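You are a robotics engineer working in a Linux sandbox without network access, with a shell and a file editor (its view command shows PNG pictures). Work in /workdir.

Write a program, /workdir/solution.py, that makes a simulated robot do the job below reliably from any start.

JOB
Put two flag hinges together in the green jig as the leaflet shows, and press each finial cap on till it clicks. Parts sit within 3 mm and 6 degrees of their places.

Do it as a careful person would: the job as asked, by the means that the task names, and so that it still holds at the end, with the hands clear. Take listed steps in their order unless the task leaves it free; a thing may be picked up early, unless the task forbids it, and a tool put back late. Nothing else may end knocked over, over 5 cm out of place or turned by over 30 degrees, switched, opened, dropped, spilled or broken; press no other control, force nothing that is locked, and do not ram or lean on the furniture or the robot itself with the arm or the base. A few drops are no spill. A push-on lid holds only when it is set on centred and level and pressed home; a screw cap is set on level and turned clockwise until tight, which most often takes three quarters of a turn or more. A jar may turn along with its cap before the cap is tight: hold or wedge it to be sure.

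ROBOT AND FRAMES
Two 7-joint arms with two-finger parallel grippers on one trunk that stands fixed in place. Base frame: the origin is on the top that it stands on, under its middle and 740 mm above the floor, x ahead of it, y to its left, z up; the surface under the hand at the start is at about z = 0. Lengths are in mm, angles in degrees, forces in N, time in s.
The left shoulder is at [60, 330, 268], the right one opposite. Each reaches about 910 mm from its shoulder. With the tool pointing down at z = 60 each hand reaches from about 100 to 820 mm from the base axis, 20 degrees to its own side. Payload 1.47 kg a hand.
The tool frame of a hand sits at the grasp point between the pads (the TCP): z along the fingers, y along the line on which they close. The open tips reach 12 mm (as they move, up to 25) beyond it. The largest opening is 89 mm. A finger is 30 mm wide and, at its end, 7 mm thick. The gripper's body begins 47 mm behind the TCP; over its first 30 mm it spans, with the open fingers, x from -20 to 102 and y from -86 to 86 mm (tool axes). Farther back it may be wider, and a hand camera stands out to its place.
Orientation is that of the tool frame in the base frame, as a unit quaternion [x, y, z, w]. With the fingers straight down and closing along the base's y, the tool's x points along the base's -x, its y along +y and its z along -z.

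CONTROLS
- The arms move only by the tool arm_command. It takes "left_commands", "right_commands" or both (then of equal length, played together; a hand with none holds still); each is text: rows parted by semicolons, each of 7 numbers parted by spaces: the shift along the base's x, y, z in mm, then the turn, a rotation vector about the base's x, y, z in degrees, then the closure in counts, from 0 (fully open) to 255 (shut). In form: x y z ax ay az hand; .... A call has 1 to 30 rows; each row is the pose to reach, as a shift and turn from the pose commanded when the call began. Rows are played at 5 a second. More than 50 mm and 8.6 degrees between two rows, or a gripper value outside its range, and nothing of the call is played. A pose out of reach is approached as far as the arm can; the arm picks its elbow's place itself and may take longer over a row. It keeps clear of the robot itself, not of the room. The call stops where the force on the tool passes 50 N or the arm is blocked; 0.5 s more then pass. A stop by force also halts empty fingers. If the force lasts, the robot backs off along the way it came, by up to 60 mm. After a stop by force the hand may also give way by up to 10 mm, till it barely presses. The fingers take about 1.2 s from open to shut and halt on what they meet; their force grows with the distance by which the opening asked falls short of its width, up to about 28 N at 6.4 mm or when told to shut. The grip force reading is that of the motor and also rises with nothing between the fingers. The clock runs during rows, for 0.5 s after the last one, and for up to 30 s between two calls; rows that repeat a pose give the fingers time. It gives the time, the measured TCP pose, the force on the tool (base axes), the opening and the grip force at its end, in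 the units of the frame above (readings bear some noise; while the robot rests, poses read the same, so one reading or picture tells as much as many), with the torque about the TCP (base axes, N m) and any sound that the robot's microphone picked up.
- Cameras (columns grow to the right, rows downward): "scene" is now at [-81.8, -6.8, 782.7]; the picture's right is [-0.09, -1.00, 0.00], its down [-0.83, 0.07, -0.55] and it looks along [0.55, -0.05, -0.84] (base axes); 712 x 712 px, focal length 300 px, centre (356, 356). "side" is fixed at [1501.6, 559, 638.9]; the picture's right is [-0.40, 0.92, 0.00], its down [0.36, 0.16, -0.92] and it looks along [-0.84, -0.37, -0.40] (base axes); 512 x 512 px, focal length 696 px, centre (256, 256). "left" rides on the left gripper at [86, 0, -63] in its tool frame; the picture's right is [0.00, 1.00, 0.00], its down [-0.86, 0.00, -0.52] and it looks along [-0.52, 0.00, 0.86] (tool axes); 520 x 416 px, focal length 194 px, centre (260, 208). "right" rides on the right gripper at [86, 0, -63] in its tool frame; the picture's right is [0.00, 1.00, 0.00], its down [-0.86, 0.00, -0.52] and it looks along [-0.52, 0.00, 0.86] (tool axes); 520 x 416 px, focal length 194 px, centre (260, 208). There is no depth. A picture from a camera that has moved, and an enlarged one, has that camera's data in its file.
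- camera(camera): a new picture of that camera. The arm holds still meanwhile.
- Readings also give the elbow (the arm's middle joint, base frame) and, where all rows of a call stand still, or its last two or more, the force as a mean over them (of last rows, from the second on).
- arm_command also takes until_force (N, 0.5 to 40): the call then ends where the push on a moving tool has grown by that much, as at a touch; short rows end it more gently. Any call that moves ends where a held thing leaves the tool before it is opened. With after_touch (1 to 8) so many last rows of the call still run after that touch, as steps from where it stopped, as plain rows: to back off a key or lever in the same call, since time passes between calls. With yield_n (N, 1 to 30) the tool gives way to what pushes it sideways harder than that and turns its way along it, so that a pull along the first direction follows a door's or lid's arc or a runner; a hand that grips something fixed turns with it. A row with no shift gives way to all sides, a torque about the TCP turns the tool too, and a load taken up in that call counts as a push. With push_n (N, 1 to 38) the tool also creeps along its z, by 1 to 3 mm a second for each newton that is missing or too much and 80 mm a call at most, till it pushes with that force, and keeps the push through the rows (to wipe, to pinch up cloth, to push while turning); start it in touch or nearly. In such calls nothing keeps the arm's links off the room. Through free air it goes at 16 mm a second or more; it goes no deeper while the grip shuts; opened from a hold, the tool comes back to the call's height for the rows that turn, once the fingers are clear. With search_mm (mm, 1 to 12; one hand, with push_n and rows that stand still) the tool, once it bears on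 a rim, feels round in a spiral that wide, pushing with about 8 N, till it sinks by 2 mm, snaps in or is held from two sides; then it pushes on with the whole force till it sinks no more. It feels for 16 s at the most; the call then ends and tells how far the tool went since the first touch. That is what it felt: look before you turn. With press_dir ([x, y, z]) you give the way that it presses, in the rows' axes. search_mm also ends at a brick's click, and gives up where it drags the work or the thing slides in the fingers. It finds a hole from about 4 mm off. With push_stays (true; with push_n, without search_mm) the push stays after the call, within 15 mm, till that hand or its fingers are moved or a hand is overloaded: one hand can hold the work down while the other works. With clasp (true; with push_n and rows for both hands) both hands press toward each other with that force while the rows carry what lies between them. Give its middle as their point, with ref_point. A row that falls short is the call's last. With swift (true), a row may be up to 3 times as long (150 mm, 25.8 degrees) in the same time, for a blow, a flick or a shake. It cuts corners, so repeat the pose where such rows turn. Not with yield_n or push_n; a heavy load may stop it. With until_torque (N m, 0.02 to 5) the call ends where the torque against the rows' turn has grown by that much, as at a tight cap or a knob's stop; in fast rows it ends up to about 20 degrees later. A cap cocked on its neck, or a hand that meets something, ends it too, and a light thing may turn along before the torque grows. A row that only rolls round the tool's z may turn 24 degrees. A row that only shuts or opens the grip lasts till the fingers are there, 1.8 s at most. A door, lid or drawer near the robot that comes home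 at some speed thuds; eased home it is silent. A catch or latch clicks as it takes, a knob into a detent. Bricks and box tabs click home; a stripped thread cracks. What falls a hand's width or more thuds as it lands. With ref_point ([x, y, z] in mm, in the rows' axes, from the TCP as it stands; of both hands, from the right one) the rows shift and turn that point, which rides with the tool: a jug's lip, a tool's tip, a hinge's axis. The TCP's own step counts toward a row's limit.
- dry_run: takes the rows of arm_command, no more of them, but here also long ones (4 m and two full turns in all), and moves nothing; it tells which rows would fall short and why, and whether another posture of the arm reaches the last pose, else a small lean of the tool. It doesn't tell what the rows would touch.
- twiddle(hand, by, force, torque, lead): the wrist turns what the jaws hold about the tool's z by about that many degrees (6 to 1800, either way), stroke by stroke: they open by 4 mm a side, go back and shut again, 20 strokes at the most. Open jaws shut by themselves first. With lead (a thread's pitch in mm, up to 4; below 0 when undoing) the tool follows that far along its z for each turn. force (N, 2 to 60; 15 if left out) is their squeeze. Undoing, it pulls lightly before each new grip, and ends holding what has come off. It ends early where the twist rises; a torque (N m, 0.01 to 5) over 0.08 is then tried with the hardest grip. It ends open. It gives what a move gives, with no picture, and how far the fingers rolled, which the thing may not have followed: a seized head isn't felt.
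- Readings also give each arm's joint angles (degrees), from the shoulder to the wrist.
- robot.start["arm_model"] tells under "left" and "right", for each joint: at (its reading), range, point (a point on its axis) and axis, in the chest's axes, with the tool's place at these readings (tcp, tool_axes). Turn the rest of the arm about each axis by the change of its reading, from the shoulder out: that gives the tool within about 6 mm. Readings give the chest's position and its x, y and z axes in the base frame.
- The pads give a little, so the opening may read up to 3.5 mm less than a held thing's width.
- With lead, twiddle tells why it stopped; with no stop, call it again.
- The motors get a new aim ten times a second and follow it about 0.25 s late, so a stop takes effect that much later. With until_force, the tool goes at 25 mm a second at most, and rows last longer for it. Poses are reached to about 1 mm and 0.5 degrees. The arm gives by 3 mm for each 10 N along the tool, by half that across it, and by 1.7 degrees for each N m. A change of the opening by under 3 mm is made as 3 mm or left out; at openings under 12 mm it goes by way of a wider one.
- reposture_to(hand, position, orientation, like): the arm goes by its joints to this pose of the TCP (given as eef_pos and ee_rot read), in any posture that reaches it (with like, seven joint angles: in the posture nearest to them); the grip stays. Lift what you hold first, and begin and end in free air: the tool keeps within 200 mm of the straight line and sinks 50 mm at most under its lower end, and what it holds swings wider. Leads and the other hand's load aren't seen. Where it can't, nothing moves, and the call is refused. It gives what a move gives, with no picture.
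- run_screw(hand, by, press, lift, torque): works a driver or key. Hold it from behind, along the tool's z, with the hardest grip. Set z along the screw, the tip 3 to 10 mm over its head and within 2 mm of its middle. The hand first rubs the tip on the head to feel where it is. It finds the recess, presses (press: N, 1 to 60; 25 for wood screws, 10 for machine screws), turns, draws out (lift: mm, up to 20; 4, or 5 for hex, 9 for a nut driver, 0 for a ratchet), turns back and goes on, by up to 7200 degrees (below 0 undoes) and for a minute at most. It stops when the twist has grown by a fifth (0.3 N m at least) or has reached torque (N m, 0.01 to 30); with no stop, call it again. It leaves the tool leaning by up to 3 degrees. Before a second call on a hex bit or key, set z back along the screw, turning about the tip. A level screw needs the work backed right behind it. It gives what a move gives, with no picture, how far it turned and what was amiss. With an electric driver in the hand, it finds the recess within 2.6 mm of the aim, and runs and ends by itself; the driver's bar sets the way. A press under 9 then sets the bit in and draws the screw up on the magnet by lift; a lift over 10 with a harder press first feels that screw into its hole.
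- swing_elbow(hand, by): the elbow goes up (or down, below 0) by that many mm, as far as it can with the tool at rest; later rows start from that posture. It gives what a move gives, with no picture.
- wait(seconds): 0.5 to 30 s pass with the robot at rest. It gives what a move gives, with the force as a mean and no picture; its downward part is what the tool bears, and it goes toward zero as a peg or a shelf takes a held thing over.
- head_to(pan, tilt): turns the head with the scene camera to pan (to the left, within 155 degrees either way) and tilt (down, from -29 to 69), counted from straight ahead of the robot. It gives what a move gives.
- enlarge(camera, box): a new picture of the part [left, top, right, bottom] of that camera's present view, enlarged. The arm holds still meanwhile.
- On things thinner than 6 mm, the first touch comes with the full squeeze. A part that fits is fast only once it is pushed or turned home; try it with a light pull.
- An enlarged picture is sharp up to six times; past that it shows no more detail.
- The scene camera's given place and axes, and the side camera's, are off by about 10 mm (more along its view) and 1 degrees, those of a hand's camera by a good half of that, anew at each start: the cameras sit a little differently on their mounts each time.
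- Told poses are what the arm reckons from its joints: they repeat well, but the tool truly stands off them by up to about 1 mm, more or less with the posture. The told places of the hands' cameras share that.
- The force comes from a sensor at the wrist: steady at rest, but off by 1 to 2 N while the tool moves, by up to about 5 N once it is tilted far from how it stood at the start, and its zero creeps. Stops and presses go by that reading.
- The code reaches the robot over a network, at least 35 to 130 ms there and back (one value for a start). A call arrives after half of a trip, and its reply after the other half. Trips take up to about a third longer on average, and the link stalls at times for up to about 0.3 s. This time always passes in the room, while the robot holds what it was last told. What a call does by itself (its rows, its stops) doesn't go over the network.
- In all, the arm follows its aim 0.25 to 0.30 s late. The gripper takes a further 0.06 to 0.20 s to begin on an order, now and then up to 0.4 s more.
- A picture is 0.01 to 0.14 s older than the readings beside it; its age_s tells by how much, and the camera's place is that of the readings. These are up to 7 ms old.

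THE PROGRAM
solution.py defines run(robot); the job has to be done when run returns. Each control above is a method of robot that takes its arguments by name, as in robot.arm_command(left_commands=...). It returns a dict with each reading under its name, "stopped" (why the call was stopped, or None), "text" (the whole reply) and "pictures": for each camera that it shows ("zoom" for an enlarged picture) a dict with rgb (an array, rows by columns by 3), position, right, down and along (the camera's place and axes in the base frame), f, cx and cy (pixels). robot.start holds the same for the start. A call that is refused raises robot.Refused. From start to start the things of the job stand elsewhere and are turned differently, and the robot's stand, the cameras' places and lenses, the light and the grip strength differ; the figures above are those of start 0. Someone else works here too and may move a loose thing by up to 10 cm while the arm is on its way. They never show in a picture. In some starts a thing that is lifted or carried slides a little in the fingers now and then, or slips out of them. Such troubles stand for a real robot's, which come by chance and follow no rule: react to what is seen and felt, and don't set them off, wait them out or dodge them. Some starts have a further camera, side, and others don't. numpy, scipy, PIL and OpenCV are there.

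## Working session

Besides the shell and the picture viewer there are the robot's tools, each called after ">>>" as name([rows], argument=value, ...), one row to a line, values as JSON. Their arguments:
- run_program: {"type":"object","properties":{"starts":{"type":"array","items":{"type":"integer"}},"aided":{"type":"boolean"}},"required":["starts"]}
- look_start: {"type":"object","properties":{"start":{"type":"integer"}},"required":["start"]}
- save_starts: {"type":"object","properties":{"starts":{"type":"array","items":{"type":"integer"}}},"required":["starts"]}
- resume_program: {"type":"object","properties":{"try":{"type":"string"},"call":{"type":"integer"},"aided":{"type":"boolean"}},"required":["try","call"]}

Start 0 reads:
time_s: 0.0
left_eef_pos: [353.6, 168.7, 340.2]
left_ee_rot: [0.0, 1.0, 0.0, 0.0]
left_contact_force: [0.0, 0.0, 0.0]
left_moment: [0.0, 0.0, 0.0]
left_finger_gap: 88.8
left_gripper_force: 0.1
left_joint angles: [61.2, -31.2, -23.9, 124.4, -12.2, 84.7, -138.5]
left_elbow: [25.1, 437.1, 542.8]
right_eef_pos: [377.4, -104.5, 321.3]
right_ee_rot: [0.0, 1.0, 0.0, 0.0]
right_contact_force: [0.0, 0.0, 0.0]
right_moment: [0.0, 0.0, 0.0]
right_finger_gap: 88.8
right_gripper_force: 0.0
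right_joint angles: [53.7, -18.2, -15.5, 119.3, -4.9, 78.3, -140.1]
right_elbow: [46.0, -372.9, 561.8]
chest position: [0.2, -0.1, 267.9]
chest axes: [[1.0, 0.0, 0.0], [0.0, 1.0, 0.0], [0.0, 0.0, 1.0]]
head pan, tilt: [-5.0, 56.8]
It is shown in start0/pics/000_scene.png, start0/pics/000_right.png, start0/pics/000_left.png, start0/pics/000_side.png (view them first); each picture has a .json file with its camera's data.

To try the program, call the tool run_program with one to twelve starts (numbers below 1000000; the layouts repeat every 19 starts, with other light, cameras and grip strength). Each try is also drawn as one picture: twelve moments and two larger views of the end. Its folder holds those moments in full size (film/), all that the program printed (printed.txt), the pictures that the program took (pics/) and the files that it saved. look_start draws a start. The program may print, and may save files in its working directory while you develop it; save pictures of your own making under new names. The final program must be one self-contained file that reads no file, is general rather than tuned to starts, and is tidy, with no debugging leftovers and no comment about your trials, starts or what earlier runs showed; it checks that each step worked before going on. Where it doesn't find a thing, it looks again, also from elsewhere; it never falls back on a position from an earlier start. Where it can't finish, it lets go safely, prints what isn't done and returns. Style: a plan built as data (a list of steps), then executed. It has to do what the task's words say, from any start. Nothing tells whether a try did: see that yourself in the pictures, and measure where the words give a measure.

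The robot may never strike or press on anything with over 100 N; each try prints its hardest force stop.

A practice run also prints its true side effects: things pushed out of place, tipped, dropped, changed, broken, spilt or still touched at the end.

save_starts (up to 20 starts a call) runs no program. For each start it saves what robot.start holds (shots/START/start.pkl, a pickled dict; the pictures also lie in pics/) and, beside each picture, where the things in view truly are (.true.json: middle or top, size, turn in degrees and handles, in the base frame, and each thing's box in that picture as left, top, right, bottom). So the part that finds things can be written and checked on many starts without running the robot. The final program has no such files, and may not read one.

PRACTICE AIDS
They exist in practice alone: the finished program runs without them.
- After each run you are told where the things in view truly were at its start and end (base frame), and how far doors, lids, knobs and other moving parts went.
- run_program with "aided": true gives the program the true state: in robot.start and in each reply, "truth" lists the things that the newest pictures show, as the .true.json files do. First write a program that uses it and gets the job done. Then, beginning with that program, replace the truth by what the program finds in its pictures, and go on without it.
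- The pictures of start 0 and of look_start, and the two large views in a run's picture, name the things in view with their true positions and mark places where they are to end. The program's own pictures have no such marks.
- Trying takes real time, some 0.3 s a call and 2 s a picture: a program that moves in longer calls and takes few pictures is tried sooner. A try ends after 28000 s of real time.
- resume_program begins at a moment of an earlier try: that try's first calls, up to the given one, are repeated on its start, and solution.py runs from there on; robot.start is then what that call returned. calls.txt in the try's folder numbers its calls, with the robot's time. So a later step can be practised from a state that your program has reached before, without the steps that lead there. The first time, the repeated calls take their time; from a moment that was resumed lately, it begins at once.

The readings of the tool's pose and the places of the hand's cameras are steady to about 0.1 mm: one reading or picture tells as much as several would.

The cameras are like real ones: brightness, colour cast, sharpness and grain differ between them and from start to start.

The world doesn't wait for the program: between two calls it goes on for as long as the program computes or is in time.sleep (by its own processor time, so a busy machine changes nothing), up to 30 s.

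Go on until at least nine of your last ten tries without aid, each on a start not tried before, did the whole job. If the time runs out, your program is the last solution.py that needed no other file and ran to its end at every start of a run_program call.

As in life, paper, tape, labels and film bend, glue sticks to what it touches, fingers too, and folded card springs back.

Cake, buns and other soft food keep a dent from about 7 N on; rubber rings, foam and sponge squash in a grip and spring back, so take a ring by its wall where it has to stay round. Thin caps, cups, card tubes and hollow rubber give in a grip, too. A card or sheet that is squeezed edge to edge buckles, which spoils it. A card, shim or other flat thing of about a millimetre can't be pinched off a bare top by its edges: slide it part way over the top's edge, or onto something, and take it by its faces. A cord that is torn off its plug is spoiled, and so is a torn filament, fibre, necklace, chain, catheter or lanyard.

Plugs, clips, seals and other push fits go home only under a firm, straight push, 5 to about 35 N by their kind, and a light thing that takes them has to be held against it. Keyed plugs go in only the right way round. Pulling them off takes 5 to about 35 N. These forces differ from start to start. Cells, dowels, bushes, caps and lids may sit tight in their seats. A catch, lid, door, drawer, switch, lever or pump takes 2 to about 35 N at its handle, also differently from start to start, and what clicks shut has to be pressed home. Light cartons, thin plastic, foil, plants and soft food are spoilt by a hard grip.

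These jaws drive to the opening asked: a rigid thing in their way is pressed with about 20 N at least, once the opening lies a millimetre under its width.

```bash
cd /workdir; ls -laR . | head -50; cat start0/pics/*.json; nproc; free -g
```

```text
.:
total 16
drwxr-xr-x  4 agent agent 4096 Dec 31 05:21 .
drwxr-xr-x 22 root  root  4096 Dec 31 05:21 ..
drwxr-xr-x  2 agent agent 4096 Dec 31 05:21 pics
drwxr-xr-x  3 agent agent 4096 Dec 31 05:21 start0

./pics:
total 8
drwxr-xr-x 2 agent agent 4096 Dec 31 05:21 .
drwxr-xr-x 4 agent agent 4096 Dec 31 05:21 ..

./start0:
total 12
drwxr-xr-x 3 agent agent 4096 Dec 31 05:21 .
drwxr-xr-x 4 agent agent 4096 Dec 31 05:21 ..
drwxr-xr-x 2 agent agent 4096 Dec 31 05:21 pics

./start0/pics:
total 1728
drwxr-xr-x 2 agent agent   4096 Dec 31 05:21 .
drwxr-xr-x 3 agent agent   4096 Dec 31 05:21 ..
-rw-r--r-- 1 agent agent    193 Jan  1  1970 000_left.json
-rw-r--r-- 1 agent agent 377646 Jan  1  1970 000_left.png
-rw-r--r-- 1 agent agent    195 Jan  1  1970 000_right.json
-rw-r--r-- 1 agent agent 310742 Jan  1  1970 000_right.png
-rw-r--r-- 1 agent agent    192 Jan  1  1970 000_scene.json
-rw-r--r-- 1 agent agent 689499 Jan  1  1970 000_scene.png
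-rw-r--r-- 1 agent agent    196 Jan  1  1970 000_side.json
-rw-r--r-- 1 agent agent 356664 Jan  1  1970 000_side.png
{"position": [268.0, 168.9, 403.0], "right": [0.0006, 1.0, 0.0002], "down": [0.8563, -0.0006, 0.5165], "along": [0.5165, -0.0002, -0.8563], "f": 193.6, "cx": 260.0, "cy": 208.0, "age_s": 0.069}{"position": [291.4, -104.8, 384.3], "right": [0.0007, 1.0, -0.0005], "down": [0.8564, -0.0003, 0.5163], "along": [0.5163, -0.0007, -0.8564], "f": 193.6, "cx": 260.0, "cy": 208.0, "age_s": 0.077}{"position": [-81.8, -6.8, 782.7], "right": [-0.0864, -0.9963, 0.0], "down": [-0.834, 0.0723, -0.547], "along": [0.545, -0.0472, -0.8371], "f": 299.9, "cx": 356.0, "cy": 356.0, "age_s": 0.079}{"position": [1501.6, 559.0, 638.9], "right": [-0.4015, 0.9159, 0.0], "down": [0.3622, 0.1588, -0.9185], "along": [-0.8412, -0.3688, -0.3955], "f": 696.0, "cx": 256.0, "cy": 256.0, "age_s": 0.096}2
               total        used        free      shared  buff/cache   available
Mem:               3           0           3           0           0           3
Swap:              0           0           0
```

View /workdir/start0/pics/000_scene.png

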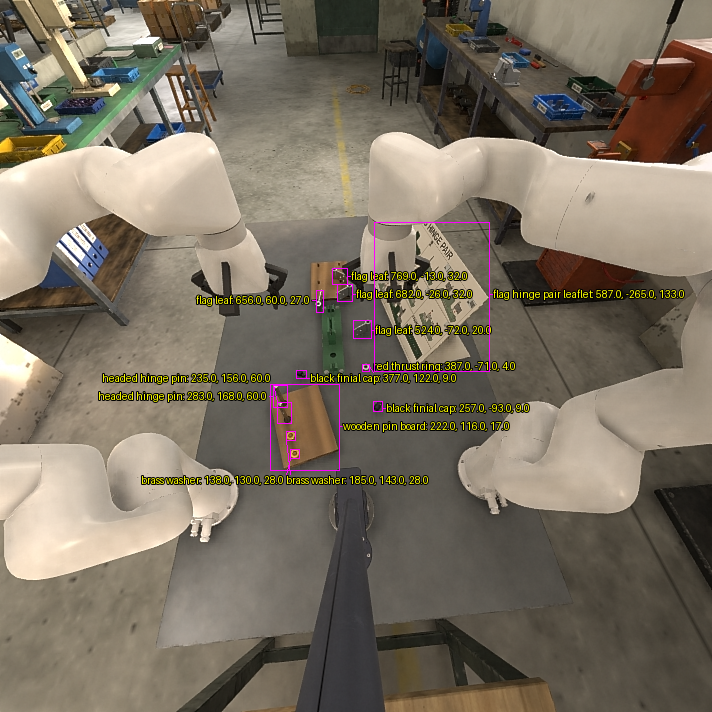

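View /workdir/start0/pics/000_right.png

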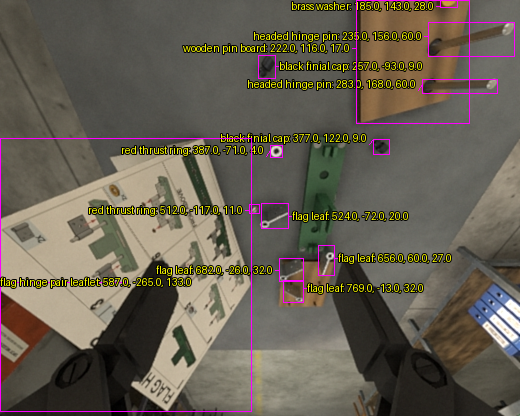

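View /workdir/start0/pics/000_left.png

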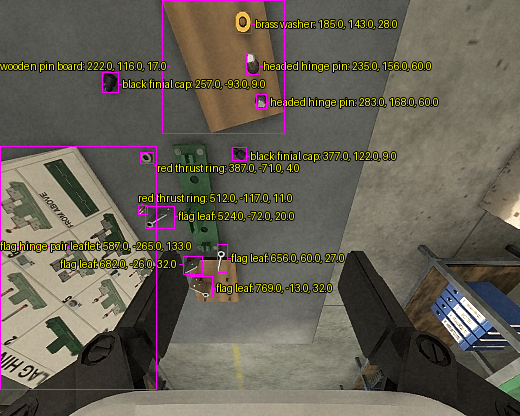

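View /workdir/start0/pics/000_side.png

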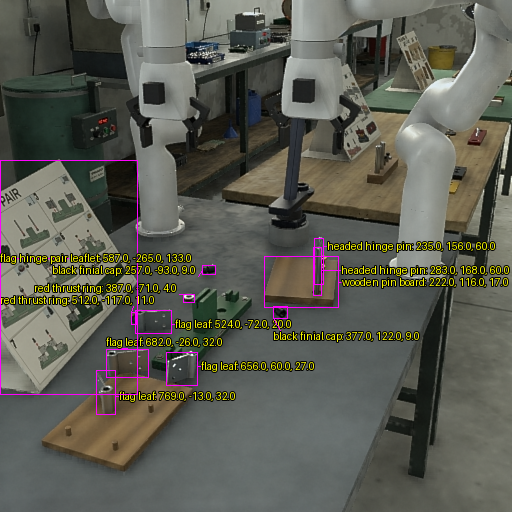

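>>> save_starts(starts=[0,1,2,3,4,5,6,7,8,9,10,11,12,13,14,15,16,17,18])

```text
shots/0: start.pkl, pics/000_scene.true.json, pics/000_right.true.json, pics/000_left.true.json, pics/000_side.true.json
shots/1: start.pkl, pics/000_scene.true.json, pics/000_right.true.json, pics/000_left.true.json, pics/000_side.true.json
shots/2: start.pkl, pics/000_scene.true.json, pics/000_right.true.json, pics/000_left.true.json, pics/000_side.true.json
shots/3: start.pkl, pics/000_scene.true.json, pics/000_right.true.json, pics/000_left.true.json, pics/000_side.true.json
shots/4: start.pkl, pics/000_scene.true.json, pics/000_right.true.json, pics/000_left.true.json, pics/000_side.true.json
shots/5: start.pkl, pics/000_scene.true.json, pics/000_right.true.json, pics/000_left.true.json, pics/000_side.true.json
shots/6: start.pkl, pics/000_scene.true.json, pics/000_right.true.json, pics/000_left.true.json, pics/000_side.true.json
shots/7: start.pkl, pics/000_scene.true.json, pics/000_right.true.json, pics/000_left.true.json, pics/000_side.true.json
shots/8: start.pkl, pics/000_scene.true.json, pics/000_right.true.json, pics/000_left.true.json, pics/000_side.true.json
shots/9: start.pkl, pics/000_scene.true.json, pics/000_right.true.json, pics/000_left.true.json, pics/000_side.true.json
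shots/10: start.pkl, pics/000_scene.true.json, pics/000_right.true.json, pics/000_left.true.json, pics/000_side.true.json
shots/11: start.pkl, pics/000_scene.true.json, pics/000_right.true.json, pics/000_left.true.json, pics/000_side.true.json
shots/12: start.pkl, pics/000_scene.true.json, pics/000_right.true.json, pics/000_left.true.json, pics/000_side.true.json
shots/13: start.pkl, pics/000_scene.true.json, pics/000_right.true.json, pics/000_left.true.json, pics/000_side.true.json
shots/14: start.pkl, pics/000_scene.true.json, pics/000_right.true.json, pics/000_left.true.json, pics/000_side.true.json
shots/15: start.pkl, pics/000_scene.true.json, pics/000_right.true.json, pics/000_left.true.json, pics/000_side.true.json
shots/16: start.pkl, pics/000_scene.true.json, pics/000_right.true.json, pics/000_left.true.json, pics/000_side.true.json
shots/17: start.pkl, pics/000_scene.true.json, pics/000_right.true.json, pics/000_left.true.json, pics/000_side.true.json
shots/18: start.pkl, pics/000_scene.true.json, pics/000_right.true.json, pics/000_left.true.json, pics/000_side.true.json
```

```bash
cd /workdir; ls -la shots/0 shots/0/pics; cat shots/0/pics/000_scene.true.json; echo; cat shots/0/pics/000_side.true.json; python3 -c "
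import pickle
d=pickle.load(open('shots/0/start.pkl','rb'))
for k,v in d.items():
    if k!='pictures': print(k,':',v)
print({k:list(v.keys()) for k,v in d['pictures'].items()})
"; python3 -c "import cv2, scipy, numpy; print(cv2.__version__, scipy.__version__, numpy.__version__)"; pip list 2>/dev/null
```

```text
shots/0:
total 3540
drwxr-xr-x  3 agent agent    4096 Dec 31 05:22 .
drwxr-xr-x 21 agent agent    4096 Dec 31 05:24 ..
drwxr-xr-x  2 agent agent    4096 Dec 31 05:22 pics
-rw-r--r--  1 agent agent 3610274 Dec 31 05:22 start.pkl

shots/0/pics:
total 1724
drwxr-xr-x 2 agent agent   4096 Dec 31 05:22 .
drwxr-xr-x 3 agent agent   4096 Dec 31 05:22 ..
-rw-r--r-- 1 agent agent    193 Jan  1  1970 000_left.json
-rw-r--r-- 1 agent agent 373756 Jan  1  1970 000_left.png
-rw-r--r-- 1 agent agent   2370 Jan  1  1970 000_left.true.json
-rw-r--r-- 1 agent agent    195 Jan  1  1970 000_right.json
-rw-r--r-- 1 agent agent 298995 Jan  1  1970 000_right.png
-rw-r--r-- 1 agent agent   2367 Jan  1  1970 000_right.true.json
-rw-r--r-- 1 agent agent    192 Jan  1  1970 000_scene.json
-rw-r--r-- 1 agent agent 694292 Jan  1  1970 000_scene.png
-rw-r--r-- 1 agent agent   2381 Jan  1  1970 000_scene.true.json
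-rw-r--r-- 1 agent agent    196 Jan  1  1970 000_side.json
-rw-r--r-- 1 agent agent 350420 Jan  1  1970 000_side.png
-rw-r--r-- 1 agent agent   2349 Jan  1  1970 000_side.true.json
{"time_s": 0.0, "things": [{"name": "headed hinge pin", "centre": [283.0, 168.0, 60.0], "size": [18.0, 18.0, 111.0], "yaw": -165.0, "tilt": 0, "foot_top_z": [4.0, 115.0], "box": [273, 385, 287, 407]}, {"name": "flag leaf", "centre": [656.0, 60.0, 27.0], "size": [65.0, 18.0, 40.0], "yaw": -14.0, "tilt": 14, "foot_top_z": [-1.0, 54.0], "box": [316, 290, 323, 312]}, {"name": "flag leaf", "centre": [769.0, -13.0, 32.0], "size": [65.0, 18.0, 40.0], "yaw": -130.0, "tilt": 0, "foot_top_z": [12.0, 52.0], "box": [332, 268, 347, 284]}, {"name": "red thrust ring", "centre": [512.0, -117.0, 11.0], "size": [22.0, 22.0, 8.0], "yaw": 130.0, "tilt": 90, "foot_top_z": [0.0, 22.0]}, {"name": "brass washer", "centre": [185.0, 143.0, 28.0], "size": [22.0, 22.0, 4.0], "yaw": -165.0, "tilt": 0, "foot_top_z": [26.0, 30.0], "box": [286, 431, 295, 440]}, {"name": "headed hinge pin", "centre": [235.0, 156.0, 60.0], "size": [18.0, 18.0, 111.0], "yaw": -165.0, "tilt": 0, "foot_top_z": [4.0, 115.0], "box": [277, 402, 291, 423]}, {"name": "flag leaf", "centre": [682.0, -26.0, 32.0], "size": [65.0, 18.0, 40.0], "yaw": 124.0, "tilt": 0, "foot_top_z": [12.0, 52.0], "box": [337, 284, 352, 301]}, {"name": "flag leaf", "centre": [524.0, -72.0, 20.0], "size": [65.0, 18.0, 40.0], "yaw": 121.0, "tilt": 0, "foot_top_z": [0.0, 40.0], "box": [353, 320, 371, 338]}, {"name": "red thrust ring", "centre": [387.0, -71.0, 4.0], "size": [22.0, 22.0, 8.0], "yaw": 33.0, "tilt": 0, "foot_top_z": [0.0, 8.0], "box": [362, 364, 369, 371]}, {"name": "brass washer", "centre": [138.0, 130.0, 28.0], "size": [22.0, 22.0, 4.0], "yaw": -165.0, "tilt": 0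, "foot_top_z": [26.0, 30.0], "box": [290, 449, 299, 458]}, {"name": "black finial cap", "centre": [257.0, -93.0, 9.0], "size": [18.0, 18.0, 28.0], "yaw": -39.0, "tilt": 91, "foot_top_z": [0.0, 18.0], "box": [373, 401, 382, 411]}, {"name": "black finial cap", "centre": [377.0, 122.0, 9.0], "size": [18.0, 18.0, 28.0], "yaw": 154.0, "tilt": 91, "foot_top_z": [-2.0, 20.0], "box": [296, 370, 306, 378]}, {"name": "flag hinge pair leaflet", "centre": [587.0, -265.0, 133.0], "size": [420.0, 193.0, 265.0], "yaw": -169.0, "tilt": 0, "foot_top_z": [0.0, 265.0], "box": [374, 222, 489, 371]}, {"name": "wooden pin board", "centre": [222.0, 116.0, 17.0], "size": [200.0, 140.0, 33.0], "yaw": -165.0, "tilt": 0, "foot_top_z": [0.0, 33.0], "box": [270, 384, 339, 470]}]}
{"time_s": 0.0, "things": [{"name": "headed hinge pin", "centre": [283.0, 168.0, 60.0], "size": [18.0, 18.0, 111.0], "yaw": -165.0, "tilt": 0, "foot_top_z": [4.0, 115.0], "box": [313, 247, 321, 295]}, {"name": "flag leaf", "centre": [656.0, 60.0, 27.0], "size": [65.0, 18.0, 40.0], "yaw": -14.0, "tilt": 14, "foot_top_z": [-1.0, 54.0], "box": [166, 352, 197, 385]}, {"name": "flag leaf", "centre": [769.0, -13.0, 32.0], "size": [65.0, 18.0, 40.0], "yaw": -130.0, "tilt": 0, "foot_top_z": [12.0, 52.0], "box": [96, 370, 115, 414]}, {"name": "red thrust ring", "centre": [512.0, -117.0, 11.0], "size": [22.0, 22.0, 8.0], "yaw": 130.0, "tilt": 90, "foot_top_z": [0.0, 22.0], "box": [131, 312, 136, 324]}, {"name": "brass washer", "centre": [185.0, 143.0, 28.0], "size": [22.0, 22.0, 4.0], "yaw": -165.0, "tilt": 0, "foot_top_z": [26.0, 30.0]}, {"name": "headed hinge pin", "centre": [235.0, 156.0, 60.0], "size": [18.0, 18.0, 111.0], "yaw": -165.0, "tilt": 0, "foot_top_z": [4.0, 115.0], "box": [314, 238, 323, 284]}, {"name": "flag leaf", "centre":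 [682.0, -26.0, 32.0], "size": [65.0, 18.0, 40.0], "yaw": 124.0, "tilt": 0, "foot_top_z": [12.0, 52.0], "box": [106, 349, 148, 377]}, {"name": "flag leaf", "centre": [524.0, -72.0, 20.0], "size": [65.0, 18.0, 40.0], "yaw": 121.0, "tilt": 0, "foot_top_z": [0.0, 40.0], "box": [135, 310, 171, 333]}, {"name": "red thrust ring", "centre": [387.0, -71.0, 4.0], "size": [22.0, 22.0, 8.0], "yaw": 33.0, "tilt": 0, "foot_top_z": [0.0, 8.0], "box": [183, 294, 194, 302]}, {"name": "brass washer", "centre": [138.0, 130.0, 28.0], "size": [22.0, 22.0, 4.0], "yaw": -165.0, "tilt": 0, "foot_top_z": [26.0, 30.0]}, {"name": "black finial cap", "centre": [257.0, -93.0, 9.0], "size": [18.0, 18.0, 28.0], "yaw": -39.0, "tilt": 91, "foot_top_z": [0.0, 18.0], "box": [202, 265, 215, 274]}, {"name": "black finial cap", "centre": [377.0, 122.0, 9.0], "size": [18.0, 18.0, 28.0], "yaw": 154.0, "tilt": 91, "foot_top_z": [-2.0, 20.0], "box": [273, 306, 287, 318]}, {"name": "flag hinge pair leaflet", "centre": [587.0, -265.0, 133.0], "size": [420.0, 193.0, 265.0], "yaw": -169.0, "tilt": 0, "foot_top_z": [0.0, 265.0], "box": [0, 160, 137, 394]}, {"name": "wooden pin board", "centre": [222.0, 116.0, 17.0], "size": [200.0, 140.0, 33.0], "yaw": -165.0, "tilt": 0, "foot_top_z": [0.0, 33.0], "box": [264, 256, 338, 307]}]}stopped : None
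text : time_s: 0.0
left_eef_pos: [353.6, 168.7, 340.2]
left_ee_rot: [0.0, 1.0, 0.0, 0.0]
left_contact_force: [0.0, 0.0, 0.0]
left_moment: [0.0, 0.0, 0.0]
left_finger_gap: 88.8
left_gripper_force: 0.1
left_joint angles: [61.2, -31.2, -23.9, 124.4, -12.2, 84.7, -138.5]
left_elbow: [25.1, 437.1, 542.8]
right_eef_pos: [377.4, -104.5, 321.3]
right_ee_rot: [0.0, 1.0, 0.0, 0.0]
right_contact_force: [0.0, 0.0, 0.0]
right_moment: [0.0, 0.0, 0.0]
right_finger_gap: 88.8
right_gripper_force: 0.0
right_joint angles: [53.7, -18.2, -15.5, 119.3, -4.9, 78.3, -140.1]
right_elbow: [46.0, -372.9, 561.8]
chest position: [0.2, -0.1, 267.9]
chest axes: [[1.0, 0.0, 0.0], [0.0, 1.0, 0.0], [0.0, 0.0, 1.0]]
head pan, tilt: [-5.0, 56.8]
time_s : 0.0
left_eef_pos : [353.6, 168.7, 340.2]
left_ee_rot : [0.0, 1.0, 0.0, 0.0]
left_contact_force : [0.0, 0.0, 0.0]
left_moment : [0.0, 0.0, 0.0]
left_finger_gap : 88.8
left_gripper_force : 0.1
left_joint angles : [61.2, -31.2, -23.9, 124.4, -12.2, 84.7, -138.5]
left_elbow : [25.1, 437.1, 542.8]
right_eef_pos : [377.4, -104.5, 321.3]
right_ee_rot : [0.0, 1.0, 0.0, 0.0]
right_contact_force : [0.0, 0.0, 0.0]
right_moment : [0.0, 0.0, 0.0]
right_finger_gap : 88.8
right_gripper_force : 0.0
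right_joint angles : [53.7, -18.2, -15.5, 119.3, -4.9, 78.3, -140.1]
right_elbow : [46.0, -372.9, 561.8]
chest position : [0.2, -0.1, 267.9]
chest axes : [[1.0, 0.0, 0.0], [0.0, 1.0, 0.0], [0.0, 0.0, 1.0]]
head pan, tilt : [-5.0, 56.8]
arm_model : {'left': {'at': [61.17, -31.23, -23.93, 124.41, -12.24, 84.71, -138.48], 'range': [[-175.0, 175.0], [-116.0, 118.0], [-175.0, 175.0], [-3.0, 181.0], [-175.0, 175.0], [-95.0, 178.0], [-175.0, 175.0]], 'point': [[60.0, 330.0, 0.0], [60.0, 330.0, 0.0], [-13.3, 463.1, 250.6], [25.2, 437.4, 275.5], [296.6, 218.9, 319.3], [296.6, 218.9, 319.3], [353.5, 168.6, 222.3]], 'axis': [[0.0, 0.0, -1.0], [0.876, 0.4823, 0.0], [0.25, -0.4542, -0.8551], [0.6334, 0.7447, -0.2103], [-0.7455, 0.6601, 0.0923], [0.663, 0.7486, 0.0008], [-0.0005, -0.0007, 1.0]], 'slides': [False, False, False, False, False, False, False], 'tcp': [353.6, 168.7, 72.5], 'tool_axes': [[-1.0, 0.0001, -0.0005], [0.0001, 1.0, 0.0007], [0.0005, 0.0007, -1.0]]}, 'right': {'at': [53.74, -18.19, -15.55, 119.35, -4.91, 78.26, -140.06], 'range': [[-175.0, 175.0], [-116.0, 118.0], [-175.0, 175.0], [-3.0, 181.0], [-175.0, 175.0], [-95.0, 178.0], [-175.0, 175.0]], 'point': [[60.0, -330.0, 0.0], [60.0, -330.0, 0.0], [5.9, -403.7, 278.4], [45.7, -373.3, 294.2], [319.1, -153.1, 300.1], [319.1, -153.1, 300.1], [377.4, -104.3, 203.1]], 'axis': [[0.0, 0.0, 1.0], [-0.8063, 0.5914, 0.0], [-0.1846, -0.2517, 0.95], [-0.6262, 0.7752, 0.0837], [0.7508, 0.6285, -0.2035], [-0.6419, 0.7668, -0.0001], [0.0001, -0.0001, -1.0]], 'slides': [False, False, False, False, False, False, False], 'tcp': [377.4, -104.3, 53.3], 'tool_axes': [[-1.0, 0.0001, -0.0001], [0.0001, 1.0, -0.0001], [0.0001, -0.0001, -1.0]]}}
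{'scene': ['position', 'right', 'down', 'along', 'f', 'cx', 'cy', 'age_s', 'rgb'], 'right': ['position', 'right', 'down', 'along', 'f', 'cx', 'cy', 'age_s', 'rgb'], 'left': ['position', 'right', 'down', 'along', 'f', 'cx', 'cy', 'age_s', 'rgb'], 'side': ['position', 'right', 'down', 'along', 'f', 'cx', 'cy', 'age_s', 'rgb']}
4.12.0 1.16.1 2.3.5
```

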